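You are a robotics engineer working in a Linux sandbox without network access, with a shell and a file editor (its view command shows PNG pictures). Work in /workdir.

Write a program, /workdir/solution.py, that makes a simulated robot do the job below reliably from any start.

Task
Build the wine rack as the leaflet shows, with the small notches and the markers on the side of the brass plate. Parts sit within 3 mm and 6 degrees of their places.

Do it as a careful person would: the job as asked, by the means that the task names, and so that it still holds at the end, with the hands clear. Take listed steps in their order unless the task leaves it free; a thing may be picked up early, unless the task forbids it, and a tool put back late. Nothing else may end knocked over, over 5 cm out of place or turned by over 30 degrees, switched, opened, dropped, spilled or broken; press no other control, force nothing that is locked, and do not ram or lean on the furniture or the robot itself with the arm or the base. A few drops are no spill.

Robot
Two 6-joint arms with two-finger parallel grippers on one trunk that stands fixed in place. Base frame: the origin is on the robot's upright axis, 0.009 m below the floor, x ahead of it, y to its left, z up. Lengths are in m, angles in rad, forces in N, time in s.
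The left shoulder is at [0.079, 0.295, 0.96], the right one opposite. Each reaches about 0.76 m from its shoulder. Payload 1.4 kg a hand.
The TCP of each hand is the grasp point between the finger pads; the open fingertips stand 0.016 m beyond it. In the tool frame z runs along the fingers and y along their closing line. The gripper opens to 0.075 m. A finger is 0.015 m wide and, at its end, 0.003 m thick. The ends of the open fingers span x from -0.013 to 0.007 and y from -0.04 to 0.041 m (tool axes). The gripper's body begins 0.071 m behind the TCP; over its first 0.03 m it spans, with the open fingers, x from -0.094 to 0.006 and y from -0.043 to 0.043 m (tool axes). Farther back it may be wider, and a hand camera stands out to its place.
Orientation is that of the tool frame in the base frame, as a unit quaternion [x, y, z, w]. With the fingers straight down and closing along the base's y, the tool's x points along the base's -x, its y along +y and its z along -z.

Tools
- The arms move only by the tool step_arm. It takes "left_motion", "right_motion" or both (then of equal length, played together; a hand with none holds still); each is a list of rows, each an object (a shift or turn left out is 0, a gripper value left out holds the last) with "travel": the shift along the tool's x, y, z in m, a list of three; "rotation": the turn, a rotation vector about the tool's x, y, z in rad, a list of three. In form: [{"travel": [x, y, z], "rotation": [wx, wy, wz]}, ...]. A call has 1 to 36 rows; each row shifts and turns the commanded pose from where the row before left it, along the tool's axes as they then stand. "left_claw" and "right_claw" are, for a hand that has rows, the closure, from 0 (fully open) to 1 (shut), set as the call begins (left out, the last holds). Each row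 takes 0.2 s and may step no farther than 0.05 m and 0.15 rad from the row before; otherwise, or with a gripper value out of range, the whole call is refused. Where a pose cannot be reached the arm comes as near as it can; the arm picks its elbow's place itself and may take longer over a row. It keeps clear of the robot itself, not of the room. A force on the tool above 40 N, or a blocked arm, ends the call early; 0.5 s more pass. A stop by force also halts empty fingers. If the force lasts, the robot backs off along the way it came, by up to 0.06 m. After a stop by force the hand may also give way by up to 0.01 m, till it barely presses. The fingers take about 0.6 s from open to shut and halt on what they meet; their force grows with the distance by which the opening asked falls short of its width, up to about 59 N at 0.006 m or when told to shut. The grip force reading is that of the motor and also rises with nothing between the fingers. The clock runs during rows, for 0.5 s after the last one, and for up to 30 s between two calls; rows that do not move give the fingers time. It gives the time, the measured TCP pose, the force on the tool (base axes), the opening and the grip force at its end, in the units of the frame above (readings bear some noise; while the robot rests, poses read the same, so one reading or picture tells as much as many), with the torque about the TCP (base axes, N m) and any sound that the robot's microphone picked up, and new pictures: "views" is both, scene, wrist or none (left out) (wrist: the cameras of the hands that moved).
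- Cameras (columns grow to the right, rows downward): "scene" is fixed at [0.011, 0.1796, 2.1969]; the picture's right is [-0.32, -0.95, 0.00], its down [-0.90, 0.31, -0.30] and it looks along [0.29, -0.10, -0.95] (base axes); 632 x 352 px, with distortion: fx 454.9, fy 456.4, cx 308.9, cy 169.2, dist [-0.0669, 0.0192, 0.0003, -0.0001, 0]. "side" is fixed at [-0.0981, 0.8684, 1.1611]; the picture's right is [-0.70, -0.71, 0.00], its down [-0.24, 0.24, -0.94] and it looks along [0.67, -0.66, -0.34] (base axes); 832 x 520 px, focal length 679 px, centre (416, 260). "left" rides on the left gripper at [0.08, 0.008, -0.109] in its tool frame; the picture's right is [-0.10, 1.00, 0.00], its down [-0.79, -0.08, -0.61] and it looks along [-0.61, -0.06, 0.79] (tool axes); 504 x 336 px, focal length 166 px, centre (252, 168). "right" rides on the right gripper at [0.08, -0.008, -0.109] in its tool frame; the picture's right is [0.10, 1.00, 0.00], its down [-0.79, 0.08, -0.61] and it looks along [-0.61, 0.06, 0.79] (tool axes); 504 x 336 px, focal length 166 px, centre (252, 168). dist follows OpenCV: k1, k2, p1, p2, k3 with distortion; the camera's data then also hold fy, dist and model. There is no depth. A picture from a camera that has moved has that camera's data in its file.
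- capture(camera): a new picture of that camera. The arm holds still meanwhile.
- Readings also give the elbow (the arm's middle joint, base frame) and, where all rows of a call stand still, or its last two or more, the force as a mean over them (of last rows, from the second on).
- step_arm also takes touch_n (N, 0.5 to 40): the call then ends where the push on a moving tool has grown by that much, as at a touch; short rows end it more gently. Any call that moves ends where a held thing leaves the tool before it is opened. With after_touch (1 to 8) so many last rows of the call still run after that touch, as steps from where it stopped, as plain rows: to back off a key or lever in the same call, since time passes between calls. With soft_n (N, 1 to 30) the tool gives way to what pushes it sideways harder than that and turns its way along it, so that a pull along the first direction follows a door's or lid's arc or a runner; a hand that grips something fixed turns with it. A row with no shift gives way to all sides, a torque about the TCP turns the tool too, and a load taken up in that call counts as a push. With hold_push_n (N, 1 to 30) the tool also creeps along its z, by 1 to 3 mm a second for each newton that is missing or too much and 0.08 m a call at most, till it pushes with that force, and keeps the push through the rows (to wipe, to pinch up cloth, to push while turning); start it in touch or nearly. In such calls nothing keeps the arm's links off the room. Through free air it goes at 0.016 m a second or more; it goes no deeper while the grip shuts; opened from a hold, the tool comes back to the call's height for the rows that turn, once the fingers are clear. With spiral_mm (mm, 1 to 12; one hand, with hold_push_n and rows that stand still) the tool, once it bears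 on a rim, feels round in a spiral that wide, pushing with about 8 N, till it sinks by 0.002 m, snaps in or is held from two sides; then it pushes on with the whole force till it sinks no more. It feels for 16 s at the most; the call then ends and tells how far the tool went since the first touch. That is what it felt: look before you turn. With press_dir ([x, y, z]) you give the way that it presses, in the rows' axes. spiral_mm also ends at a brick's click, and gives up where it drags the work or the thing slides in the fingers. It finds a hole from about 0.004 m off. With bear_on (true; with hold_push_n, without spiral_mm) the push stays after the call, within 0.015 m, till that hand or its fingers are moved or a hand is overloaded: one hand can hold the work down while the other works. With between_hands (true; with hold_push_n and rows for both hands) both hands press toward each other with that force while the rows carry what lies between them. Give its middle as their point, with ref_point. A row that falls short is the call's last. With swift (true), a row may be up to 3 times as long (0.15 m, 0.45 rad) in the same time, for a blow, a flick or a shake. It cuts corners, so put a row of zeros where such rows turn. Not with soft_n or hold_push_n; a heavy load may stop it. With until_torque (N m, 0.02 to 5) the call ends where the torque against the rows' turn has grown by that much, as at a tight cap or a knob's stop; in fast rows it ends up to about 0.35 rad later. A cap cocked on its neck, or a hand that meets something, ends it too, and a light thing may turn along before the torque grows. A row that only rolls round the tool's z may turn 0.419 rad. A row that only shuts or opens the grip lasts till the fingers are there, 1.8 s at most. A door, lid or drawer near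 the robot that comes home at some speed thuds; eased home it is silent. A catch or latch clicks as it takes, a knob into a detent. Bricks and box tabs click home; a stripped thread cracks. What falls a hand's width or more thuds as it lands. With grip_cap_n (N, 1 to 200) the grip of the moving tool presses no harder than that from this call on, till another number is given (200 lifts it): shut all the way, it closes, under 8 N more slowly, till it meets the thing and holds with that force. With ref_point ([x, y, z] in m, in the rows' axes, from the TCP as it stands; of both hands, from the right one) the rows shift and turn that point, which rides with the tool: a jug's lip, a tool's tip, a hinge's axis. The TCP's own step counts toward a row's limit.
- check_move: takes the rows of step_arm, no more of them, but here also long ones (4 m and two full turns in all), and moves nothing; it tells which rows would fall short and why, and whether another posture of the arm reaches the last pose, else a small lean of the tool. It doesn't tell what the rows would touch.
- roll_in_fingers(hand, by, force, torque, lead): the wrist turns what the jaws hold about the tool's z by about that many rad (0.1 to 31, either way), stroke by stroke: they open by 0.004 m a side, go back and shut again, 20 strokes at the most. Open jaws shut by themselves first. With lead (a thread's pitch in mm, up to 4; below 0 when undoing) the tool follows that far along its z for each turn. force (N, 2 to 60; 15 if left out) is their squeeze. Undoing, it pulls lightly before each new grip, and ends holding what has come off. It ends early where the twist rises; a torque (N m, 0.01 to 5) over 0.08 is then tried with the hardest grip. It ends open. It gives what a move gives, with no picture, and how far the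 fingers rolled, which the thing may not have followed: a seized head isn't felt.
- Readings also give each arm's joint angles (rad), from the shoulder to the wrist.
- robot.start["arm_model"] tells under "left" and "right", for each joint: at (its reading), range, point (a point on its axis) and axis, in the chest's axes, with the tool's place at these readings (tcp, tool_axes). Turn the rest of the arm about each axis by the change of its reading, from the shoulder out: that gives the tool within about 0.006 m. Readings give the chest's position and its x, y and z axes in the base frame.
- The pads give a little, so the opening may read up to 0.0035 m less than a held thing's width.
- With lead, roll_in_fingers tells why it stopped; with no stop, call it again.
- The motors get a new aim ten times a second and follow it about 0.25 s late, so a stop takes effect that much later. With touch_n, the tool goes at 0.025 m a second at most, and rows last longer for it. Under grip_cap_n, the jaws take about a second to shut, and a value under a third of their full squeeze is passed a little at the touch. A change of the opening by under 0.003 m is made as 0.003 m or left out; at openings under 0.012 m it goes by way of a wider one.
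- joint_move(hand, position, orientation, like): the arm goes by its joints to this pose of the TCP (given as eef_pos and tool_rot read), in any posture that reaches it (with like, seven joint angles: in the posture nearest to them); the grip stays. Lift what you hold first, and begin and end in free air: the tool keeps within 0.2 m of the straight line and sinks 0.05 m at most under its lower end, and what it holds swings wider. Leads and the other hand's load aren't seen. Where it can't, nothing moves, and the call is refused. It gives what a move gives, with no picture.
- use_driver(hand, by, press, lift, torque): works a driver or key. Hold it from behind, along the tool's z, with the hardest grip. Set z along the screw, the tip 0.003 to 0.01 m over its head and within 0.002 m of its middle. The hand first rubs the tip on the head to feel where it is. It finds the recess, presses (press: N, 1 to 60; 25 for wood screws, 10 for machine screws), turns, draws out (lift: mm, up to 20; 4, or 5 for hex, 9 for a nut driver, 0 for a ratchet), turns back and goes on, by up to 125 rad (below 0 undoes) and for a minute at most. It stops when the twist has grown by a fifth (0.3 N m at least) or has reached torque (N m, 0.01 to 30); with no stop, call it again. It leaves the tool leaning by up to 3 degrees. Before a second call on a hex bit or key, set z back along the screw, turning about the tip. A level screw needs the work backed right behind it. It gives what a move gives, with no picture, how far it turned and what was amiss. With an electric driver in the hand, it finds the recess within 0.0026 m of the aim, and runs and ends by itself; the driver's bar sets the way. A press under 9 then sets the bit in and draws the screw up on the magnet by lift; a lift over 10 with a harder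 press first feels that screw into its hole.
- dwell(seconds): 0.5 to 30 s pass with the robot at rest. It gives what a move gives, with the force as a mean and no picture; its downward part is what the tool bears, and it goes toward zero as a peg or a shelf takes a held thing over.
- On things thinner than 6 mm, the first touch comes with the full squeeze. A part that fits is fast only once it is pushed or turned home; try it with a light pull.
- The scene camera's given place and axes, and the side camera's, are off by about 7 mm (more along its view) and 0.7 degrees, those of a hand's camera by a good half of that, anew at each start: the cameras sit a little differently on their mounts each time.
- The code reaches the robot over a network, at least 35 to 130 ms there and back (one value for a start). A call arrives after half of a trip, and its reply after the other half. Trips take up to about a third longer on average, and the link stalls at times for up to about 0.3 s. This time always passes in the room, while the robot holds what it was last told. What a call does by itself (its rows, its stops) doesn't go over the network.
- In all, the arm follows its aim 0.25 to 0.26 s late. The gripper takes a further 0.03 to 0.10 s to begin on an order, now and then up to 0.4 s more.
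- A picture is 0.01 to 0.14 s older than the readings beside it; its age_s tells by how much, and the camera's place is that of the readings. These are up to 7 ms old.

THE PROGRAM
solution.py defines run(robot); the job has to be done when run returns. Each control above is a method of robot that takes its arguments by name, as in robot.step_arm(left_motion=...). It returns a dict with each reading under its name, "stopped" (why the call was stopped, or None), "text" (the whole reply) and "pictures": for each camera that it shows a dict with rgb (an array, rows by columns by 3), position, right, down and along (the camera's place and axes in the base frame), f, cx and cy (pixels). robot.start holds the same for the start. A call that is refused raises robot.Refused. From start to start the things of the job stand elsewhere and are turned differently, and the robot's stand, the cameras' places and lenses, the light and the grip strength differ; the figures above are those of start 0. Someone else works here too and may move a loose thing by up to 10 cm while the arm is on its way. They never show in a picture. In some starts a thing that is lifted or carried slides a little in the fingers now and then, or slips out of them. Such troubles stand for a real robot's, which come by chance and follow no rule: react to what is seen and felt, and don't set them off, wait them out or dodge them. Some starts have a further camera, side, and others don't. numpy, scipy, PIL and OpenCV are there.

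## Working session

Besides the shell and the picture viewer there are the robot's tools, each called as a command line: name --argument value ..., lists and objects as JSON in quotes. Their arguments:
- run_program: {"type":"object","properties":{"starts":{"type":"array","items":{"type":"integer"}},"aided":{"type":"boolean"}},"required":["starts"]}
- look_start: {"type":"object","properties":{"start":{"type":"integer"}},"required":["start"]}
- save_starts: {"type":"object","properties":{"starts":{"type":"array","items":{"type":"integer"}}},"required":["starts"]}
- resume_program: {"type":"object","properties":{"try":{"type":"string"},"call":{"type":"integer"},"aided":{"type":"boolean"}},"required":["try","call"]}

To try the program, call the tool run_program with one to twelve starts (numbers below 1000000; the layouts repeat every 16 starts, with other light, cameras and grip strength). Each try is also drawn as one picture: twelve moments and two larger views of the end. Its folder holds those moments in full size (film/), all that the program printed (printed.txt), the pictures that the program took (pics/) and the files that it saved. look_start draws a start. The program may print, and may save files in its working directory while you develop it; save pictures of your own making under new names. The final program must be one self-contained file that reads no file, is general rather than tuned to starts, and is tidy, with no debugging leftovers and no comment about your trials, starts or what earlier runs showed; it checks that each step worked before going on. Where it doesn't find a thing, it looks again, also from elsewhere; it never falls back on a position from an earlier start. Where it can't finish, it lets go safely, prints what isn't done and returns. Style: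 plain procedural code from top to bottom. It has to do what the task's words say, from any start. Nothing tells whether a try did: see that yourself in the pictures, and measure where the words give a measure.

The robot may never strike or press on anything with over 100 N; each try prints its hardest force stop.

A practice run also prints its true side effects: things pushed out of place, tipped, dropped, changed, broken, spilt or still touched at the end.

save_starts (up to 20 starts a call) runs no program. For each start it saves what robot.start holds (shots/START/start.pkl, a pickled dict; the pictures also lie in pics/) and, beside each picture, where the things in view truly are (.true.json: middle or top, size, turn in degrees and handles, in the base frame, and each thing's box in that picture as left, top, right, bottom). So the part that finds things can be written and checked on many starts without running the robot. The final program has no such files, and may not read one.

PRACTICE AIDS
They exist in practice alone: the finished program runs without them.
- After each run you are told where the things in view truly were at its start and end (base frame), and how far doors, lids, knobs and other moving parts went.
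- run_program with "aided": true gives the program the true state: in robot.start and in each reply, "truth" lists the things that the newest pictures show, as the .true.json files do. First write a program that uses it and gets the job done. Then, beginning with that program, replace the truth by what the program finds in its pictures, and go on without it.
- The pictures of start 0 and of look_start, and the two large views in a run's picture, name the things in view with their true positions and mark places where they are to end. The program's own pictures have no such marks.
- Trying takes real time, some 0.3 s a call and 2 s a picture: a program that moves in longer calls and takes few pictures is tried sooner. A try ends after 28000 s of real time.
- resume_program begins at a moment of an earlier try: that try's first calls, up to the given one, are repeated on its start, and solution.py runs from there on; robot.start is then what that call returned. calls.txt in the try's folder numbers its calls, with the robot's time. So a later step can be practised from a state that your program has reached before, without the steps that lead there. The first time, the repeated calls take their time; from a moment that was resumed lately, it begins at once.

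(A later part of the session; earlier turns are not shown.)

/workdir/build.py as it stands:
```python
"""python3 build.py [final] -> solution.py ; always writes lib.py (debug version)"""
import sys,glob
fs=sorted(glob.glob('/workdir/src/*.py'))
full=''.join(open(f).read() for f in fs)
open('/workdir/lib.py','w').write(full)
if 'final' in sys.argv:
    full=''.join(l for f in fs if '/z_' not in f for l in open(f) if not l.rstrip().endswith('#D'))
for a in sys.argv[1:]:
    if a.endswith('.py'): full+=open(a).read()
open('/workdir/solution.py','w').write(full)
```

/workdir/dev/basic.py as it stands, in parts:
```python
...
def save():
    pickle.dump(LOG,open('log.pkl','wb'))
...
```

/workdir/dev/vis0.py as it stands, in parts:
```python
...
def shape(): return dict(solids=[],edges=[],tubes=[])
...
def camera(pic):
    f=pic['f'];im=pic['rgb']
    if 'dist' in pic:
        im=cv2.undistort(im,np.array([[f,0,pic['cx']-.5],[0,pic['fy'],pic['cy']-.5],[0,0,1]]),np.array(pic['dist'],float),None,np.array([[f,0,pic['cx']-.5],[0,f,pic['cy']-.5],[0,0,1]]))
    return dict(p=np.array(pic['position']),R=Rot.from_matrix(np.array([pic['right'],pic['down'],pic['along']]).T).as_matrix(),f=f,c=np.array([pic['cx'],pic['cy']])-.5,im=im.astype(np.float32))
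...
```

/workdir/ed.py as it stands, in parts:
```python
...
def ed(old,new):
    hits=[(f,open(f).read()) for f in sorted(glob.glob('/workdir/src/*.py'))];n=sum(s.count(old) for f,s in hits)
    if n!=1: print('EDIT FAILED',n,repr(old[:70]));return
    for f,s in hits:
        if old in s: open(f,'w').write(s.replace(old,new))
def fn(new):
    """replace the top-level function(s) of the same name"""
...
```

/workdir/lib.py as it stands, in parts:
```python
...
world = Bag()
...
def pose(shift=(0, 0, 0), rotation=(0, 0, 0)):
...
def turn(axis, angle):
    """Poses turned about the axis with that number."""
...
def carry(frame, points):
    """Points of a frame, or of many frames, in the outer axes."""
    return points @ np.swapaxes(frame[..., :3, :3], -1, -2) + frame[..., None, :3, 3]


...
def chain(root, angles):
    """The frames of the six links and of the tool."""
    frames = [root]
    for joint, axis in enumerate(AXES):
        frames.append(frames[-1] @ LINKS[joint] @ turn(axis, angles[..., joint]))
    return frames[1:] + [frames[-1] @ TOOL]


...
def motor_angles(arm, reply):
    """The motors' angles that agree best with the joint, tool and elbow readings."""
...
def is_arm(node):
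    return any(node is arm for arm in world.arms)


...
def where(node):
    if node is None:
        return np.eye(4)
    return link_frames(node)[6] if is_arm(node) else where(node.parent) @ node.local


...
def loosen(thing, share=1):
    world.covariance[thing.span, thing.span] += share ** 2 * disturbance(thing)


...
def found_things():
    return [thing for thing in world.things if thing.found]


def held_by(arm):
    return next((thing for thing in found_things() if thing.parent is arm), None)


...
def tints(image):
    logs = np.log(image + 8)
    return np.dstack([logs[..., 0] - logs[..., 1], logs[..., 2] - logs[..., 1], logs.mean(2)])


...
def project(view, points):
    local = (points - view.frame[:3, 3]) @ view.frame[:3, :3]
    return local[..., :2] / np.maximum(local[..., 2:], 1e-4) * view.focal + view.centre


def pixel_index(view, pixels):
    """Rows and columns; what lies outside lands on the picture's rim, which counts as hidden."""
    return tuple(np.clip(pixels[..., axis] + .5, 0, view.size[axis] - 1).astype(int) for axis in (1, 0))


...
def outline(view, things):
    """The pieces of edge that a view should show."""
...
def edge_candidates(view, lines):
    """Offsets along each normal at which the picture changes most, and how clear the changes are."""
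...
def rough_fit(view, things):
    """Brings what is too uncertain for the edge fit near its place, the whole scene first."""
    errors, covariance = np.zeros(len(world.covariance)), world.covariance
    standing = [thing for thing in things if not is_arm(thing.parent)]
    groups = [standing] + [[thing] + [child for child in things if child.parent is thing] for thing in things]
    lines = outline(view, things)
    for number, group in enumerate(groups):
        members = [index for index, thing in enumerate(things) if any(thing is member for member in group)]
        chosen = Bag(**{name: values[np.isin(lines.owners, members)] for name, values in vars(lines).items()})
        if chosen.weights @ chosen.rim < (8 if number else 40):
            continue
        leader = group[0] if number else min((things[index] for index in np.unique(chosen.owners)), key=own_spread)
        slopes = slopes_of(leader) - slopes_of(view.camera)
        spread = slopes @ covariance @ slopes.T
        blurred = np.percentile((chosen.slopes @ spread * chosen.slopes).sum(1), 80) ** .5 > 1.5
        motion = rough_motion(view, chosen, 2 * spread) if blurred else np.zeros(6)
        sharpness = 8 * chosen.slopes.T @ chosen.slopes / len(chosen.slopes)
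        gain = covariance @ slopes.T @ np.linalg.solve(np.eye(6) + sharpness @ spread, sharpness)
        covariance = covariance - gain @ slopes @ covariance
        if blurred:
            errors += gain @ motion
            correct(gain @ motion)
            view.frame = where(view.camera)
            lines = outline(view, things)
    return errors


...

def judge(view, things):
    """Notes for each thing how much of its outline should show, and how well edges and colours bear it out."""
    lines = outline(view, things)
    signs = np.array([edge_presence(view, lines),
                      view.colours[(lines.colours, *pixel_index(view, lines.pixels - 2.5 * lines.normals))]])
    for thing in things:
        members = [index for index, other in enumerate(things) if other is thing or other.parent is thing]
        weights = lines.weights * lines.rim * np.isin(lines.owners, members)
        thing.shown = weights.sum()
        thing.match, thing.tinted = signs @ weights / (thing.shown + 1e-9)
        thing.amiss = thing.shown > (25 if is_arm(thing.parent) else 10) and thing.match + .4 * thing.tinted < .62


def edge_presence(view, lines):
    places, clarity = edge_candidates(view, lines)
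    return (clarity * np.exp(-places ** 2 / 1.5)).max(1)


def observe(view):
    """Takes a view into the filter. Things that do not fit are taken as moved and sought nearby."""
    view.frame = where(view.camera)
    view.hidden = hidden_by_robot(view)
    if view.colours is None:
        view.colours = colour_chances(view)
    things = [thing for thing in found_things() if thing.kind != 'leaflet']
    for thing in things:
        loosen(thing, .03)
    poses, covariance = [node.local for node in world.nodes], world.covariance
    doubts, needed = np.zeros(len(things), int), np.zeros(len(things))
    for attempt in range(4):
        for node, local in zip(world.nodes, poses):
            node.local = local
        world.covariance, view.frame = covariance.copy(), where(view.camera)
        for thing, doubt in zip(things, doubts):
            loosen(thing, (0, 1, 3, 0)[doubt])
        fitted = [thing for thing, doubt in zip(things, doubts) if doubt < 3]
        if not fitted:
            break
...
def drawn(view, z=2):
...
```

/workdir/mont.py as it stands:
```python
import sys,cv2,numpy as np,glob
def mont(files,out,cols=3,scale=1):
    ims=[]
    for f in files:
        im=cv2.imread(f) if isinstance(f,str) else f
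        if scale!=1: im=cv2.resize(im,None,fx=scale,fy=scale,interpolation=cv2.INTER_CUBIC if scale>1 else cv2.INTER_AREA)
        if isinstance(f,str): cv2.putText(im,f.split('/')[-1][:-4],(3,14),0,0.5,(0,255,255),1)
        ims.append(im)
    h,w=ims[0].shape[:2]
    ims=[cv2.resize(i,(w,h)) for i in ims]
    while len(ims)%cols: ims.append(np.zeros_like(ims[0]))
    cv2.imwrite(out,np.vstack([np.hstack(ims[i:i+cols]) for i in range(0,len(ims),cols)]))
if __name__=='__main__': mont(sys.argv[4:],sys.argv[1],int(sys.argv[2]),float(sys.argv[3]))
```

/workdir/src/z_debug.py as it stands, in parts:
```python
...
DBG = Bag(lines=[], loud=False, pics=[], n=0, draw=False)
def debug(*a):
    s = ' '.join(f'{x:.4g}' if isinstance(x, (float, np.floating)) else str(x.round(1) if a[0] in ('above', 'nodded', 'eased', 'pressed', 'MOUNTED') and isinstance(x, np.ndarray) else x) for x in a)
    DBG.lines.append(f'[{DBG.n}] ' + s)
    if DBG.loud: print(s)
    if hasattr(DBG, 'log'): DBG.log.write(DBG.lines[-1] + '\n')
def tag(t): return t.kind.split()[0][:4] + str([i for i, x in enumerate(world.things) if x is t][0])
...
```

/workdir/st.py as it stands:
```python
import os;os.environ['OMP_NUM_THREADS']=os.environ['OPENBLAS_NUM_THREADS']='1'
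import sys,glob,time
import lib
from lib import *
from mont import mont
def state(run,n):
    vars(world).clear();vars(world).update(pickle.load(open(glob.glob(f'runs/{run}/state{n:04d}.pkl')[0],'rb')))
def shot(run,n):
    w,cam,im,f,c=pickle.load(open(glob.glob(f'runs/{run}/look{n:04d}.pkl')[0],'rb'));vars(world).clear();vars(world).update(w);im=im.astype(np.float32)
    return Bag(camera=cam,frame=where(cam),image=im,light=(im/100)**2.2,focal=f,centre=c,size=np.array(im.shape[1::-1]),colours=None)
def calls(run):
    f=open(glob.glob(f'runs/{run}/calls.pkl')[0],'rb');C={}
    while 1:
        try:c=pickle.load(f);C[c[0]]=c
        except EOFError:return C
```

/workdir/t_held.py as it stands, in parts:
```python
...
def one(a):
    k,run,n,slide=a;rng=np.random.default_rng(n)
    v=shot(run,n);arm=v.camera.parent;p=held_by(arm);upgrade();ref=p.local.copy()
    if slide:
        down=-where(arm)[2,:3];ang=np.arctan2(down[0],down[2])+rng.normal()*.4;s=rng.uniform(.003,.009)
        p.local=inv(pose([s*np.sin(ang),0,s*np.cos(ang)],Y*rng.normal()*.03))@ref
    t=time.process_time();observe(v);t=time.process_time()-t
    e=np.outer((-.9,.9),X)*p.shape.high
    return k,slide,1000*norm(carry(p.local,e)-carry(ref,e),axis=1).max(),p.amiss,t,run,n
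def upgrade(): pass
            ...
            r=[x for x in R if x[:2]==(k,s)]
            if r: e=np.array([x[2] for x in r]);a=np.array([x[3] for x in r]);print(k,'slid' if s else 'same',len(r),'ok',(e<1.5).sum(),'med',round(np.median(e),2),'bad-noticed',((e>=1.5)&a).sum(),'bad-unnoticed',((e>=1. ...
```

```bash
cd /workdir && cat ed.py | head -40; cat > e1.py <<'EOF'
from ed import *
ed('''def observe(view):''','''def edge_maps(view):
    """How clear an edge is at each pixel, for eight directions across it."""
    light = cv2.GaussianBlur(view.light, (0, 0), .6)
    right, down = (cv2.Sobel(light, -1, *order) / (light.mean(2, keepdims=True) + .02) ** .55 for order in ((1, 0), (0, 1)))
    changes = np.array([norm(right * across + down * along, axis=2)
                        for across, along in turn(2, np.arange(8) * np.pi / 8)[:, :2, 0].tolist()])
    changes = np.maximum(changes - np.roll(changes, 4, 0), 0)
    return np.where(view.hidden, DBG.hid, changes / (changes + DBG.sat)).astype(np.float32)


def follow_slip(view, part):
    """Moves a held part along the finger pads if its outline fits clearly better elsewhere."""
    lines, hand, edges = outline(view, [part]), where(part.parent), edge_maps(view)
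    if lines.weights.sum() < 30:
        return
    directions = np.round(np.arctan2(*lines.normals.T[::-1]) * 8 / np.pi).astype(int) % 8
    slips = world.random.uniform([-.011, -.004, -.15], [.011, .012, .15], (DBG.count, 3))
    slips[:, 2] *= world.random.random(len(slips)) ** 2
    for blur in (2.5, 2, 1.5, 1.2, 1, .7, .5, .5):
        slips[-1] = 0
        motions = hand @ pose(slips[:, :2] @ [X, Z]) @ turn(1, slips[:, 2]) @ inv(hand)
        pixels = project(view, carry(motions, lines.points))
        chances = np.where(view.hidden, .5, cv2.GaussianBlur(view.colours[part.shape.colour], (0, 0), blur))
        inner, outer = (chances[pixel_index(view, pixels + side * (blur + 1) * lines.normals)] for side in (-1, 1))
        signs = np.array([cv2.GaussianBlur(edge, (0, 0), blur) for edge in edges])[(directions, *pixel_index(view, pixels))]
        scores = (signs + DBG.col * lines.rim * (inner - outer)) @ lines.weights / lines.weights.sum()
        scores -= .005 * ((slips / [.007, .007, .05]) ** 2).sum(1)
        best = slips[np.argsort(-scores)[:30]]
        slips = np.vstack([best, np.tile(best, (25, 1)) + blur * world.random.normal(size=(750, 3)) * [4e-4, 4e-4, .005]])
    DBG.gain = scores.max() - scores[-1]  #D
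    if scores.max() > scores[-1] + DBG.margin:
        debug('SLIPPED', tag(part), 1000 * best[0], scores.max(), scores[-1])  #D
        part.local = inv(hand) @ motions[scores.argmax()] @ where(part)
        loosen(part, .12)


def observe(view):''')
ed('''        loosen(thing, .03)
''','''        loosen(thing, .03)
        if is_arm(thing.parent) and thing.parent is view.camera.parent:
            follow_slip(view, thing)
''')
EOF
python3 e1.py; cat >> src/z_debug.py <<'EOF'
vars(DBG).update(dict(hid=.2, sat=.5, count=4000, col=.3, margin=.06), **json.loads(os.environ.get('P', '{}')))
EOF
python3 - <<'EOF'
s=open('/workdir/t_held.py').read()
s=s.replace("ang=np.arctan2(down[0],down[2])+rng.normal()*.4;s=rng.uniform(.003,.009)","ang=rng.uniform(-.5,1.9);s=rng.uniform(.003,.0095)").replace("rng.normal()*.03","rng.normal()*.02")
s=s.replace("t=time.process_time();observe","DBG.gain=0;t=time.process_time();observe").replace(",t,run,n",",t,run,n,DBG.gain").replace("'t',round(","'gain',np.percentile([x[7] for x in r],[0,10,50,90,100]).round(2),'t',round(")
open('/workdir/t_held.py','w').write(s)
EOF
python3 build.py; time python3 t_held.py 40
```

```text
"""edit helper: ed(old,new) finds the one src file containing old"""
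import glob
def ed(old,new):
    hits=[(f,open(f).read()) for f in sorted(glob.glob('/workdir/src/*.py'))];n=sum(s.count(old) for f,s in hits)
    if n!=1: print('EDIT FAILED',n,repr(old[:70]));return
    for f,s in hits:
        if old in s: open(f,'w').write(s.replace(old,new))
def fn(new):
    """replace the top-level function(s) of the same name"""
    import re
    for part in re.split(r'\n\n\n(?=def )',new.strip('\n')):
        name=re.match(r'def (\w+)',part).group(1)
        for f in sorted(glob.glob('/workdir/src/*.py')):
            s=open(f).read();m=re.search(r'^def '+name+r'\(.*?(?=\n\n\n|\n?\Z)',s,re.S|re.M)
            if m: open(f,'w').write(s[:m.start()]+part+s[m.end():]);last=(f,part);break
        else:
            f,p=last;s=open(f).read();open(f,'w').write(s.replace(p,p+'\n\n\n'+part));last=(f,part);print('added',name)
def rm(*names):
    import re
    for name in names:
        for f in sorted(glob.glob('/workdir/src/*.py')):
            s=open(f).read();m=re.search(r'^def '+name+r'\(.*?(\n\n\n|\Z)',s,re.S|re.M)
            if m: open(f,'w').write((s[:m.start()]+s[m.end():]).rstrip('\n')+'\n')
bott same 40 ok 38 med 0.36 bad-noticed 0 bad-unnoticed 2 >3mm 0 ok-amiss 0 gain [0.   0.01 0.03 0.08 0.15] t 0.36 [('22', 185, 2), ('22', 493, 2)]
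bott slid 40 ok 36 med 0.57 bad-noticed 0 bad-unnoticed 4 >3mm 0 ok-amiss 0 gain [0.1  0.14 0.28 0.43 0.58] t 0.38 [('20', 838, 2), ('22', 185, 2), ('22', 493, 2), ('28', 391, 2)]
neck same 40 ok 38 med 0.29 bad-noticed 0 bad-unnoticed 2 >3mm 1 ok-amiss 0 gain [0.   0.01 0.02 0.09 0.17] t 0.35 [('27', 472, 3), ('27', 476, 4)]
neck slid 40 ok 32 med 0.56 bad-noticed 0 bad-unnoticed 8 >3mm 6 ok-amiss 0 gain [0.04 0.15 0.31 0.49 0.55] t 0.35 [('20', 872, 3), ('25', 292, 3), ('25', 827, 4), ('25', 831, 4)]
mark same 38 ok 38 med 0.21 bad-noticed 0 bad-unnoticed 0 >3mm 0 ok-amiss 0 gain [0. 0. 0. 0. 0.] t 0.24 []
mark slid 38 ok 2 med 7.05 bad-noticed 0 bad-unnoticed 36 >3mm 35 ok-amiss 0 gain [0. 0. 0. 0. 0.] t 0.29 [('19', 245, 7), ('19', 280, 7), ('19', 710, 19), ('20', 438, 8)]
post same 35 ok 26 med 0.38 bad-noticed 0 bad-unnoticed 9 >3mm 5 ok-amiss 0 gain [0.01 0.03 0.05 0.08 0.11] t 0.43 [('19', 312, 6), ('22', 398, 3), ('26', 706, 2), ('27', 378, 6)]
post slid 35 ok 19 med 1.4 bad-noticed 0 bad-unnoticed 16 >3mm 9 ok-amiss 0 gain [0.09 0.16 0.33 0.43 0.52] t 0.43 [('19', 312, 4), ('19', 375, 6), ('19', 560, 2), ('19', 622, 6)]
top same 32 ok 26 med 0.75 bad-noticed 0 bad-unnoticed 6 >3mm 1 ok-amiss 0 gain [0.01 0.04 0.08 0.13 0.21] t 0.38 [('20', 1050, 4), ('25', 929, 2), ('25', 962, 2), ('26', 899, 2)]
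top slid 32 ok 27 med 0.97 bad-noticed 0 bad-unnoticed 5 >3mm 0 ok-amiss 0 gain [0.2  0.33 0.59 0.72 0.77] t 0.4 [('20', 1053, 3), ('25', 929, 2), ('25', 962, 2), ('26', 899, 2)]
real	1m8.384s
user	2m9.870s
sys	0m4.575s
```

```bash
cd /workdir && cat > t2.py <<'EOF'
from st import *
ims=[];DBG.loud=True
for s,n in [(27,472),(25,292),(25,827),(20,872),(22,185),(20,1050)]:
  for m in (9,0):
    DBG.margin=m
    v=shot(f'018_start{s}',n);observe(v);im=drawn(v,3)[0:690,510:990];p=held_by(v.camera.parent);print(s,n,1000*p.local[:3,3],p.local[:3,2])
    ims.append(np.clip(255*(im/255)**.7,0,255).astype(np.uint8))
mont(ims,'v/a.png',6,.66)
EOF
python3 t2.py
```

```text
27 472 [12.084  0.085 26.594] [-0.405 -0.002 -0.914]
SLIPPED neck3 [  0.613   2.594 -10.204] 0.7307 0.5602
27 472 [12.679 -0.045 28.413] [-0.396 -0.001 -0.918]
25 292 [ 6.568  0.267 26.921] [-0.266 -0.004 -0.964]
SLIPPED neck3 [-0.425  0.971  5.199] 0.9028 0.8932
25 292 [ 6.543  0.272 27.015] [-0.267 -0.005 -0.964]
25 827 [16.943 -0.151 20.803] [-0.638  0.003 -0.77 ]
SLIPPED neck4 [-0.248  0.353 -1.119] 0.8468 0.8356
25 827 [16.923 -0.136 20.879] [-0.637  0.003 -0.771]
20 872 [11.076  0.103 26.836] [-0.398 -0.    -0.918]
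SLIPPED neck3 [ 0.143 -0.769  2.469] 0.9014 0.8886
20 872 [11.192  0.077 26.489] [-0.397  0.    -0.918]
22 185 [16.112  0.218 24.836] [-0.537 -0.009 -0.844]
SLIPPED bott4 [  0.056  -0.018 -14.328] 0.8146 0.6696
22 185 [15.604  0.177 25.288] [-0.521 -0.007 -0.854]
20 1050 [-34.196  -0.379  53.864] [-0.635  0.001 -0.772]
SLIPPED top8 [-2.985  5.295 -6.861] 0.8789 0.8104
20 1050 [-35.839  -0.321  56.936] [-0.634  0.001 -0.773]
```

```bash
cd /workdir && cat > e1.py <<'EOF'
from ed import *
fn('''def follow_slip(view, part, edges):
    """Moves a held part along the finger pads if its outline fits clearly better there. Tells whether it did."""
    lines, hand = outline(view, [part]), where(part.parent)
    if lines.weights.sum() < DBG.least:
        return False
    directions = np.round(np.arctan2(*lines.normals.T[::-1]) * 8 / np.pi).astype(int) % 8
    slips = world.random.uniform([-.011, -.004, -.15], [.011, .012, .15], (DBG.count, 3))
    slips[:, 2] *= world.random.random(len(slips)) ** 2
    steps = np.vstack([np.diag([3e-4, 3e-4, .004]), [*.003 * part.local[[0, 2], 0], 0]])
    for blur in (2.5, 2, 1.5, 1.2, 1, .8, .8, .8):
        slips[-1] = 0
        motions = hand @ pose(slips[:, :2] @ [X, Z]) @ turn(1, slips[:, 2]) @ inv(hand)
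        pixels = project(view, carry(motions, lines.points))
        chances = np.where(view.hidden, .5, cv2.GaussianBlur(view.colours[part.shape.colour], (0, 0), blur))
        inner, outer = (chances[pixel_index(view, pixels + side * (blur + 1) * lines.normals)] for side in (-1, 1))
        signs = np.array([cv2.GaussianBlur(edge, (0, 0), blur) for edge in edges])[(directions, *pixel_index(view, pixels))]
        scores = (signs + DBG.col * lines.rim * (inner - outer)) @ lines.weights / lines.weights.sum()
        scores -= DBG.prior * ((slips / [.007, .007, .05]) ** 2).sum(1)
        best = slips[np.argsort(-scores)[:30]]
        slips = np.vstack([best, np.tile(best, (30, 1)) + blur * world.random.normal(size=(900, 4)) @ steps])
    DBG.gain = max(DBG.gain, scores.max() - scores[-1])  #D
    if scores.max() < scores[-1] + DBG.margin / lines.weights.sum() ** .5:
        return False
    debug('SLIPPED', tag(part), 1000 * best[0], scores.max(), scores[-1])  #D
    part.local = inv(hand) @ motions[scores.argmax()] @ where(part)
    loosen(part, .12)
    return True''')
ed('''            follow_slip(view, thing)
''','''            edges = edge_maps(view)
            if follow_slip(view, thing, edges):
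                follow_slip(view, thing, edges)
''')
ed("col=.3, margin=.06)","col=.3, margin=.7, prior=.01, least=30, gain=0)")
EOF
python3 e1.py;python3 build.py; for P in '{}' '{"least":12,"prior":0.02,"sat":0.25}'; do echo $P; P=$P python3 t_held.py 40 | sed 's/bad-noticed 0 //;s/ok-amiss 0 //'; done
```

```text
{}
bott same 40 ok 38 med 0.31 bad-unnoticed 2 >3mm 0 gain [0.   0.   0.02 0.07 0.13] t 0.38 [('22', 185, 2), ('22', 493, 2)]
bott slid 40 ok 36 med 0.54 bad-unnoticed 4 >3mm 1 gain [0.1  0.13 0.25 0.38 0.55] t 0.5 [('20', 838, 2), ('22', 185, 2), ('22', 493, 2), ('28', 388, 12)]
neck same 40 ok 37 med 0.29 bad-unnoticed 3 >3mm 1 gain [0.   0.   0.01 0.07 0.15] t 0.36 [('26', 834, 2), ('27', 472, 3), ('27', 476, 4)]
neck slid 40 ok 34 med 0.59 bad-unnoticed 6 >3mm 5 gain [0.04 0.14 0.27 0.43 0.5 ] t 0.44 [('20', 872, 3), ('25', 827, 4), ('25', 831, 4), ('27', 472, 3)]
mark same 38 ok 38 med 0.21 bad-unnoticed 0 >3mm 0 gain [0. 0. 0. 0. 0.] t 0.24 []
mark slid 38 ok 2 med 7.05 bad-unnoticed 36 >3mm 35 gain [0. 0. 0. 0. 0.] t 0.29 [('19', 245, 7), ('19', 280, 7), ('19', 710, 19), ('20', 438, 8)]
post same 35 ok 35 med 0.24 bad-unnoticed 0 >3mm 0 gain [0.01 0.02 0.04 0.07 0.08] t 0.43 []
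post slid 35 ok 22 med 1.15 bad-unnoticed 13 >3mm 8 gain [0.07 0.14 0.3  0.38 0.47] t 0.49 [('19', 312, 4), ('19', 375, 5), ('19', 560, 2), ('19', 622, 5)]
top same 32 ok 29 med 0.49 bad-unnoticed 3 >3mm 0 gain [0.01 0.04 0.07 0.12 0.15] t 0.4 [('25', 929, 2), ('25', 962, 2), ('26', 903, 2)]
top slid 32 ok 27 med 0.76 bad-unnoticed 5 >3mm 0 gain [0.18 0.29 0.52 0.65 0.69] t 0.46 [('20', 1050, 2), ('25', 929, 3), ('25', 962, 2), ('26', 899, 2)]
{"least":12,"prior":0.02,"sat":0.25}
bott same 40 ok 38 med 0.32 bad-unnoticed 2 >3mm 0 gain [0.   0.01 0.02 0.06 0.13] t 0.39 [('22', 185, 2), ('22', 493, 2)]
bott slid 40 ok 35 med 0.53 bad-unnoticed 5 >3mm 2 gain [0.08 0.11 0.24 0.37 0.56] t 0.52 [('20', 838, 2), ('22', 185, 2), ('22', 493, 2), ('28', 388, 12)]
neck same 40 ok 38 med 0.29 bad-unnoticed 2 >3mm 1 gain [0.   0.   0.01 0.07 0.15] t 0.37 [('27', 472, 3), ('27', 476, 3)]
neck slid 40 ok 32 med 0.66 bad-unnoticed 8 >3mm 5 gain [0.03 0.12 0.24 0.41 0.48] t 0.44 [('20', 872, 3), ('25', 292, 2), ('25', 827, 4), ('25', 831, 4)]
mark same 38 ok 38 med 0.21 bad-unnoticed 0 >3mm 0 gain [0.01 0.02 0.04 0.07 0.09] t 0.26 []
mark slid 38 ok 18 med 1.65 bad-unnoticed 20 >3mm 8 gain [0.17 0.24 0.36 0.52 0.67] t 0.3 [('19', 245, 3), ('19', 280, 3), ('20', 438, 5), ('20', 900, 3)]
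post same 35 ok 35 med 0.24 bad-unnoticed 0 >3mm 0 gain [0.01 0.02 0.04 0.06 0.07] t 0.41 []
post slid 35 ok 21 med 1.09 bad-unnoticed 14 >3mm 10 gain [0.07 0.12 0.28 0.38 0.5 ] t 0.47 [('19', 312, 3), ('19', 375, 5), ('19', 560, 2), ('19', 622, 4)]
top same 32 ok 30 med 0.43 bad-unnoticed 2 >3mm 0 gain [0.01 0.04 0.07 0.11 0.14] t 0.39 [('25', 929, 2), ('25', 962, 2)]
top slid 32 ok 26 med 0.91 bad-unnoticed 6 >3mm 0 gain [0.16 0.28 0.51 0.64 0.68] t 0.47 [('20', 1050, 2), ('25', 929, 3), ('25', 932, 2), ('25', 962, 2)]
```

```bash
cd /workdir && cat > e1.py <<'EOF'
from ed import *
fn('''def follow_slip(view, part, edges):
    """Moves a held part along the finger pads if its outline fits clearly better there. Tells whether it did."""
    lines, hand = outline(view, [part]), where(part.parent)
    if lines.weights.sum() < 12:
        return False
    directions = np.round(np.arctan2(*lines.normals.T[::-1]) * 8 / np.pi).astype(int) % 8
    weights = lines.weights / ((lines.normals @ lines.normals.T) ** 4 @ lines.weights) ** DBG.even
    spread = np.array([.007, .007, .006 / part.shape.high.max()])
    slips = spread * world.random.uniform([-1.6, -.6, -3], [1.6, 1.7, 3], (4000, 3))
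    slips[:, 2] *= world.random.random(len(slips)) ** 2
    steps = np.vstack([np.diag(spread * [.04, .04, .08]), [*.003 * part.local[[0, 2], 0], 0]])
    for blur in (2.5, 2, 1.5, 1.2, 1, .8, .8, .8):
        slips[-1] = 0
        motions = hand @ pose(slips[:, :2] @ [X, Z]) @ turn(1, slips[:, 2]) @ inv(hand)
        pixels = project(view, carry(motions, lines.points))
        chances = np.where(view.hidden, .5, cv2.GaussianBlur(view.colours[part.shape.colour], (0, 0), blur))
        inner, outer = (chances[pixel_index(view, pixels + side * (blur + 1) * lines.normals)] for side in (-1, 1))
        signs = np.array([cv2.GaussianBlur(edge, (0, 0), blur) for edge in edges])[(directions, *pixel_index(view, pixels))]
        scores = (signs + DBG.col * lines.rim * (inner - outer)) @ weights / weights.sum()
        scores -= DBG.prior * ((slips / spread) ** 2) @ [1, 1, DBG.rot]
        best = slips[np.argsort(-scores)[:30]]
        slips = np.vstack([best, np.tile(best, (30, 1)) + blur * world.random.normal(size=(900, 4)) @ steps])
    DBG.gain = max(DBG.gain, scores.max() - scores[-1])  #D
    if scores.max() < scores[-1] + DBG.margin / lines.weights.sum() ** .5:
        return False
    debug('SLIPPED', tag(part), 1000 * best[0], scores.max(), scores[-1])  #D
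    part.local = inv(hand) @ motions[scores.argmax()] @ where(part)
    loosen(part, .12)
    return True''')
ed("prior=.01, least=30","prior=.015, even=.5, rot=4")
ed('''    groups = [standing] + [[thing] + [child for child in things if child.parent is thing] for thing in things]''','''    groups = [standing] + [[thing] + [child for child in things if child.parent is thing] for thing in standing]''')
EOF
python3 e1.py;python3 build.py; for P in '{}' '{"even":0.8,"col":0.15,"prior":0.01}'; do echo $P; P=$P python3 t_held.py 40 | sed 's/bad-noticed 0 //;s/ok-amiss 0 //'; done
```

```text
{}
bott same 40 ok 39 med 0.35 bad-unnoticed 1 >3mm 0 gain [0.   0.   0.02 0.07 0.15] t 0.35 [('22', 185, 2)]
bott slid 40 ok 35 med 0.59 bad-unnoticed 5 >3mm 2 gain [0.09 0.14 0.27 0.38 0.54] t 0.43 [('22', 185, 2), ('22', 493, 2), ('28', 388, 2), ('28', 391, 11)]
neck same 40 ok 37 med 0.29 bad-unnoticed 3 >3mm 1 gain [0.   0.   0.01 0.08 0.15] t 0.34 [('26', 834, 2), ('27', 472, 3), ('27', 476, 3)]
neck slid 40 ok 34 med 0.59 bad-unnoticed 6 >3mm 3 gain [0.05 0.14 0.26 0.41 0.48] t 0.41 [('20', 872, 3), ('25', 827, 4), ('26', 834, 2), ('27', 472, 3)]
mark same 38 ok 38 med 0.21 bad-unnoticed 0 >3mm 0 gain [0.01 0.02 0.05 0.07 0.1 ] t 0.26 []
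mark slid 38 ok 17 med 1.59 bad-unnoticed 21 >3mm 6 gain [0.15 0.24 0.34 0.46 0.58] t 0.3 [('19', 245, 2), ('19', 280, 2), ('19', 710, 3), ('20', 900, 3)]
post same 35 ok 35 med 0.24 bad-unnoticed 0 >3mm 0 gain [0.01 0.02 0.04 0.06 0.07] t 0.41 []
post slid 35 ok 20 med 1.05 bad-unnoticed 15 >3mm 9 gain [0.06 0.13 0.29 0.37 0.44] t 0.47 [('19', 312, 3), ('19', 375, 5), ('19', 560, 2), ('19', 622, 4)]
top same 32 ok 31 med 0.37 bad-unnoticed 1 >3mm 0 gain [0.01 0.04 0.07 0.12 0.15] t 0.36 [('25', 962, 2)]
top slid 32 ok 26 med 0.69 bad-unnoticed 6 >3mm 0 gain [0.18 0.33 0.52 0.64 0.7 ] t 0.41 [('20', 1050, 2), ('20', 1053, 2), ('25', 929, 2), ('25', 962, 2)]
{"even":0.8,"col":0.15,"prior":0.01}
bott same 40 ok 38 med 0.34 bad-unnoticed 2 >3mm 0 gain [0.   0.   0.01 0.08 0.16] t 0.35 [('22', 185, 2), ('22', 493, 2)]
bott slid 40 ok 34 med 0.6 bad-unnoticed 6 >3mm 2 gain [0.08 0.16 0.28 0.37 0.51] t 0.44 [('20', 838, 2), ('22', 185, 2), ('22', 493, 2), ('28', 388, 2)]
neck same 40 ok 38 med 0.29 bad-unnoticed 2 >3mm 1 gain [0.   0.   0.01 0.07 0.15] t 0.34 [('27', 472, 3), ('27', 476, 3)]
neck slid 40 ok 34 med 0.6 bad-unnoticed 6 >3mm 2 gain [0.05 0.16 0.27 0.4  0.46] t 0.41 [('20', 872, 3), ('26', 834, 2), ('27', 472, 3), ('27', 476, 4)]
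mark same 38 ok 38 med 0.21 bad-unnoticed 0 >3mm 0 gain [0.01 0.02 0.04 0.07 0.1 ] t 0.26 []
mark slid 38 ok 10 med 2.06 bad-unnoticed 28 >3mm 15 gain [0.15 0.21 0.3  0.41 0.46] t 0.29 [('19', 245, 7), ('19', 280, 2), ('19', 710, 4), ('20', 900, 3)]
post same 35 ok 35 med 0.24 bad-unnoticed 0 >3mm 0 gain [0.   0.02 0.03 0.06 0.07] t 0.39 []
post slid 35 ok 21 med 1.07 bad-unnoticed 14 >3mm 9 gain [0.07 0.12 0.28 0.36 0.42] t 0.44 [('19', 312, 3), ('19', 375, 5), ('19', 560, 2), ('19', 622, 5)]
top same 32 ok 30 med 0.3 bad-unnoticed 2 >3mm 0 gain [0.01 0.03 0.06 0.11 0.14] t 0.35 [('25', 962, 2), ('26', 903, 2)]
top slid 32 ok 27 med 0.78 bad-unnoticed 5 >3mm 0 gain [0.19 0.31 0.49 0.58 0.64] t 0.41 [('20', 1050, 2), ('20', 1053, 2), ('25', 929, 2), ('25', 962, 2)]
```

```bash
cd /workdir && cat > e1.py <<'EOF'
from ed import *
ed("** DBG.even","** .5");ed("DBG.col * lines",".3 * lines");ed("DBG.prior * ((slips / spread) ** 2) @ [1, 1, DBG.rot]","(slips / spread) ** 2 @ [.015, .015, .06]");ed("DBG.margin / lines",".7 / lines")
ed("DBG.hid, changes / (changes + DBG.sat)",".2, changes / (changes + .5)")
ed("dict(hid=.2, sat=.5, count=4000, col=.3, margin=.7, prior=.015, even=.5, rot=4, gain=0)","dict(gain=0, dark=-.75, near=.0005)")
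fn('''def judge(view, things):
    """Notes for each thing how much of its outline should show, and how well edges and colours bear it out."""
    lines = outline(view, things)
    inner, outer = (pixel_index(view, lines.pixels + side * lines.normals) for side in (-2.5, 2.5))
    brightness = tints(np.array([view.image[inner], view.image[outer]]))[..., 2].max(0) - view.camera.table_tint[2]
    signs = np.array([edge_presence(view, lines), view.colours[(lines.colours, *inner)]])
    for thing in things:
        members = [index for index, other in enumerate(things) if other is thing or other.parent is thing]
        weights = lines.weights * lines.rim * (brightness > DBG.dark) * np.isin(lines.owners, members)
        thing.shown = weights.sum()
        thing.match, thing.tinted = signs @ weights / (thing.shown + 1e-9)
        thing.amiss = thing.shown > (25 if is_arm(thing.parent) else 10) and thing.match + .4 * thing.tinted < .62


def edge_presence(view, lines):
    places, clarity = edge_candidates(view, lines)
    leeway = 1.5 + 2 * (DBG.near * norm(lines.slopes[:, :3], axis=1, keepdims=True)) ** 2
    return (clarity * np.exp(-places ** 2 / leeway)).max(1)''')
EOF
python3 e1.py; python3 build.py; grep -n edge_presence src/*.py; cat > t2.py <<'EOF'
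from st import *
DBG.loud=True
for s,n in [(29,244),(25,233),(31,796),(31,824),(34,800),(19,764),(20,286),(20,292),(39,279),(30,270),(30,283)]:
    f=sorted(glob.glob(f'runs/018_start{s}/look*.pkl'),key=lambda f:abs(int(f[-8:-4])-n))[0];n=int(f[-8:-4])
    v=shot(f'018_start{s}',n);observe(v);p=held_by(v.camera.parent);print(s,n,round(p.shown),round(p.match,2),round(DBG.gain,2));DBG.gain=0
EOF
python3 t2.py
cat > t_j.py <<'EOF'
from st import *
from multiprocessing import Pool
def one(f):
    v=shot(f.split('/')[1],int(f[-8:-4]));observe(v);T=[t for t in found_things() if t.kind!='leaflet'];out=[];rng=np.random.default_rng(1)
    keep=[t.local for t in T]
    for mode in (0,1,2):
        moved=[t for t in T if t.parent is world.table and rng.random()<.3] if mode else T
        for t,l in zip(T,keep): t.local=l
        for t in moved: t.local=pose(turn(2,rng.random()*7)[:3,0]*(0,.006,.04)[mode])@t.local
        for k,(DBG.dark,DBG.near) in enumerate([(-9,0),(-.75,.0004),(-.5,.0004)]):
            judge(v,T);out+=[(k,mode,t.shown,t.match,t.tinted) for t in moved if not is_arm(t.parent)]
    return out
F=[f for f in sorted(glob.glob('runs/018_start*/look*.pkl')) if '29/' not in f][::6]
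R=np.array(sum(Pool(2).map(one,F),[]));np.save('v/j.npy',R)
for k in range(3):
  for th in (.5,.62,.75):
    print(k,th,end=' ')
    for m in range(3):
        r=R[(R[:,0]==k)&(R[:,1]==m)&(R[:,2]>10)];print(len(r),round((r[:,3]+.4*r[:,4]<th).mean(),3),end=' | ')
    print()
EOF
python3 t_j.py
```

```text
src/d_vision.py:282:    signs = np.array([edge_presence(view, lines), view.colours[(lines.colours, *inner)]])
src/d_vision.py:291:def edge_presence(view, lines):
src/e_find.py:133:        support, total = support + edge_presence(view, lines) @ weights, total + weights.sum()
SLIPPED bott6 [  1.044   0.588 -49.503] 0.608 0.503
  doubt 0 ['bott6 o16 s94 m0.87 t0.92']
29 244 94 0.87 0.11
SLIPPED neck2 [  1.452   6.568 -19.02 ] 0.7986 0.4507
25 233 68 0.86 0.35
SLIPPED neck4 [  0.924   9.592 -14.476] 0.5501 0.3426
31 796 51 0.63 0.21
SLIPPED neck4 [  2.886   5.16  -19.302] 0.591 0.312
31 824 43 0.77 0.28
SLIPPED neck4 [  1.521   4.652 -17.714] 0.6776 0.4126
34 800 47 0.76 0.26
SLIPPED top8 [ 3.143  0.088 -6.508] 0.9731 0.7284
19 763 65 0.79 0.24
20 286 59 0.88 0.03
SLIPPED bott5 [ 0.297 -0.294  5.82 ] 0.6198 0.545
20 290 59 0.88 0.07
SLIPPED neck3 [ 2.044  3.821 -8.961] 0.7483 0.5126
39 279 76 0.83 0.24
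30 269 13 0.72 0.04
30 284 11 0.71 0.15
0 0.5 2937 0.005 | 492 0.482 | 549 0.847 | 
0 0.62 2937 0.014 | 492 0.622 | 549 0.922 | 
0 0.75 2937 0.034 | 492 0.766 | 549 0.954 | 
1 0.5 2900 0.002 | 484 0.43 | 539 0.829 | 
1 0.62 2900 0.006 | 484 0.597 | 539 0.911 | 
1 0.75 2900 0.016 | 484 0.744 | 539 0.952 | 
2 0.5 2837 0.001 | 470 0.409 | 514 0.827 | 
2 0.62 2837 0.002 | 470 0.577 | 514 0.909 | 
2 0.75 2837 0.009 | 470 0.728 | 514 0.953 | 
```

```bash
cd /workdir && python3 - <<'EOF'
from ed import *
ed("brightness > DBG.dark","brightness > -.5");ed("DBG.near * norm",".0004 * norm");ed("gain=0, dark=-.75, near=.0005","gain=0")
EOF
python3 build.py; grep -h -E "site|SLIDE|slid|lag" runs/018_start{20,30,26,31,25}/log.txt | cut -c1-150; cat > t2.py <<'EOF'
from st import *
C=calls('018_start20');last=None
for n in range(1,275):
    for x in C[n][4].get('truth') or []:
        if 'base' in x['name']:
            p=np.r_[x['centre'],x['yaw']/1000]
            if last is None or norm(p-last)>.002: print(n,C[n][1],p,C[n][4].get('left_eef_pos'),C[n][4].get('right_eef_pos'))
            last=p
lag=[]
import re
for d in sorted(glob.glob('runs/018_start*')):
    C=calls(d[5:]);L=open(d+'/log.txt').read()
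    for m in re.finditer(r'\[(\d+)\] grip ([a-z]+)\d+',L):
        n=int(m[1])
        if m[2]=='base' or C[n+1][1]!='step_arm': continue
        k='right_claw' in C[n][2];a=Bag(name=('left','right')[k],side=1-2*k,shoulder=pose([.06,.3*(1-2*k),.96]))
        f=lambda n:chain(a.shoulder,C[n][3][k])[6][2,3]-chain(a.shoulder,motor_angles(a,C[n][4]))[6][2,3]
        lag.append((m[2] in('bott','neck'),1000*(f(n+1)-f(n)),1000*f(n+1)))
lag=np.array(lag)
for k in (0,1): print(np.percentile(lag[lag[:,0]==k,1:],[0,5,50,95,100],axis=0).T)
EOF
python3 t2.py
```

```text
[36] site [ 0.614 -0.156  0.734  0.    -0.001 -1.726] [ 0.48  -0.15   0.734  0.     0.    -0.679] 8.166 [0.7 1.1 0.7 0.5 0.6 0.6 0.8 0.4 1.7 0.8 0.6 0
[174] SLIDE [(0, 10, 65), (2, 12, 23)]
[195] lag [array([  6.,  11.,   1., -16.,  11.,  -6.]), array([-15.,  11.,  -4.,  27., -23.,  22.])]
[206] slid [ 0.028  0.018 -0.     0.004 -0.001 -0.242]
[241] SLIDE [(1, 12, 28), (0, 12, 22)]
[270] slid [ 0.017  0.013  0.001 -0.    -0.011  0.034]
[36] site [ 0.552  0.079  0.735  0.    -0.    -1.538] [ 0.39   0.125  0.735  0.     0.    -1.538] 4.144 [0.8 0.7 0.6 0.5 0.5 0.5 0.7 0.5 0.5 0.7 0.5 0
[153] SLIDE [(0, 12, 22), (2, 12, 24)]
[174] lag [array([  0.,  -9., -12., -76.,   5.,   8.]), array([ -8.,  -0.,   6.,  -5., -28.,   4.])]
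[185] slid [ 0.011  0.009  0.002  0.     0.    -0.113]
[36] site [ 0.534  0.07   0.744 -0.    -0.001 -0.032] [ 0.405  0.075  0.744  0.     0.    -1.341] 4.886 [0.8 0.8 0.7 0.5 0.5 0.5 0.7 0.5 0.5 0.7 0.5 0
[232] SLIDE [(1, 12, 22), (2, 12, 29)]
[252] lag [array([ 0., 11.,  2., 11.,  1.,  8.]), array([ -8.,   6.,   8., -11.,   1.,   4.])]
[263] slid [-0.002 -0.001 -0.001 -0.     0.     0.031]
[36] site [ 0.477  0.154  0.745  0.001 -0.001 -1.45 ] [ 0.39   0.1    0.745  0.     0.    -1.188] 3.531 [0.8 0.8 0.7 0.5 0.5 0.5 0.7 0.5 0.5 0.7 0.6 0
[149] SLIDE [(0, 12, 21), (2, 12, 26)]
[170] lag [array([  2.,  -8.,   4., -11.,  31.,  17.]), array([ 3., -2., 13., -6.,  7.,  3.])]
[181] slid [ 0.001  0.003  0.     0.001  0.    -0.043]
[36] site [ 0.453  0.005  0.736  0.    -0.001 -1.765] [ 0.405  0.075  0.736  0.     0.    -1.373] 3.457 [0.8 0.8 0.7 0.5 0.5 0.5 0.7 0.5 0.5 0.7 0.5 0
[152] SLIDE [(0, 12, 21), (2, 12, 21)]
[172] lag [array([  1.,  -3.,  -6., -84.,  19.,   7.]), array([ -5.,  -2.,  10.,  47.,  -7., -13.])]
[183] slid [ 0.014  0.002 -0.    -0.    -0.001 -0.12 ]
1 step_arm [ 0.617 -0.156  0.751 -0.099] [0.2069, 0.4242, 1.0313] [0.3152, -0.2365, 1.0121]
194 step_arm [ 0.556 -0.163  0.751 -0.075] [0.4379, -0.0845, 0.7759] [0.5057, -0.2852, 0.7741]
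195 step_arm [ 0.515 -0.163  0.751 -0.056] [0.3765, -0.1259, 0.7772] [0.5087, -0.2937, 0.7739]
196 step_arm [ 0.511 -0.155  0.751 -0.054] [0.37, -0.1246, 0.7778] [0.5107, -0.2864, 0.7743]
204 step_arm [ 0.594 -0.186  0.751 -0.046] [0.3716, -0.1247, 0.8366] [0.5111, -0.2886, 0.8331]
259 step_arm [ 0.54  -0.163  0.751 -0.038] [0.4892, -0.0339, 0.7728] [0.4018, -0.1545, 0.7726]
260 step_arm [ 0.499 -0.148  0.751 -0.036] [0.4358, -0.0206, 0.7723] [0.3609, -0.1465, 0.7719]
[[-5.691 -1.82   0.739  4.688 15.343]
 [-2.718 -1.141  2.31   7.548 19.832]]
[[ 0.283  2.431  6.072 10.584 26.208]
 [ 1.147  3.222  7.946 15.688 24.106]]
```

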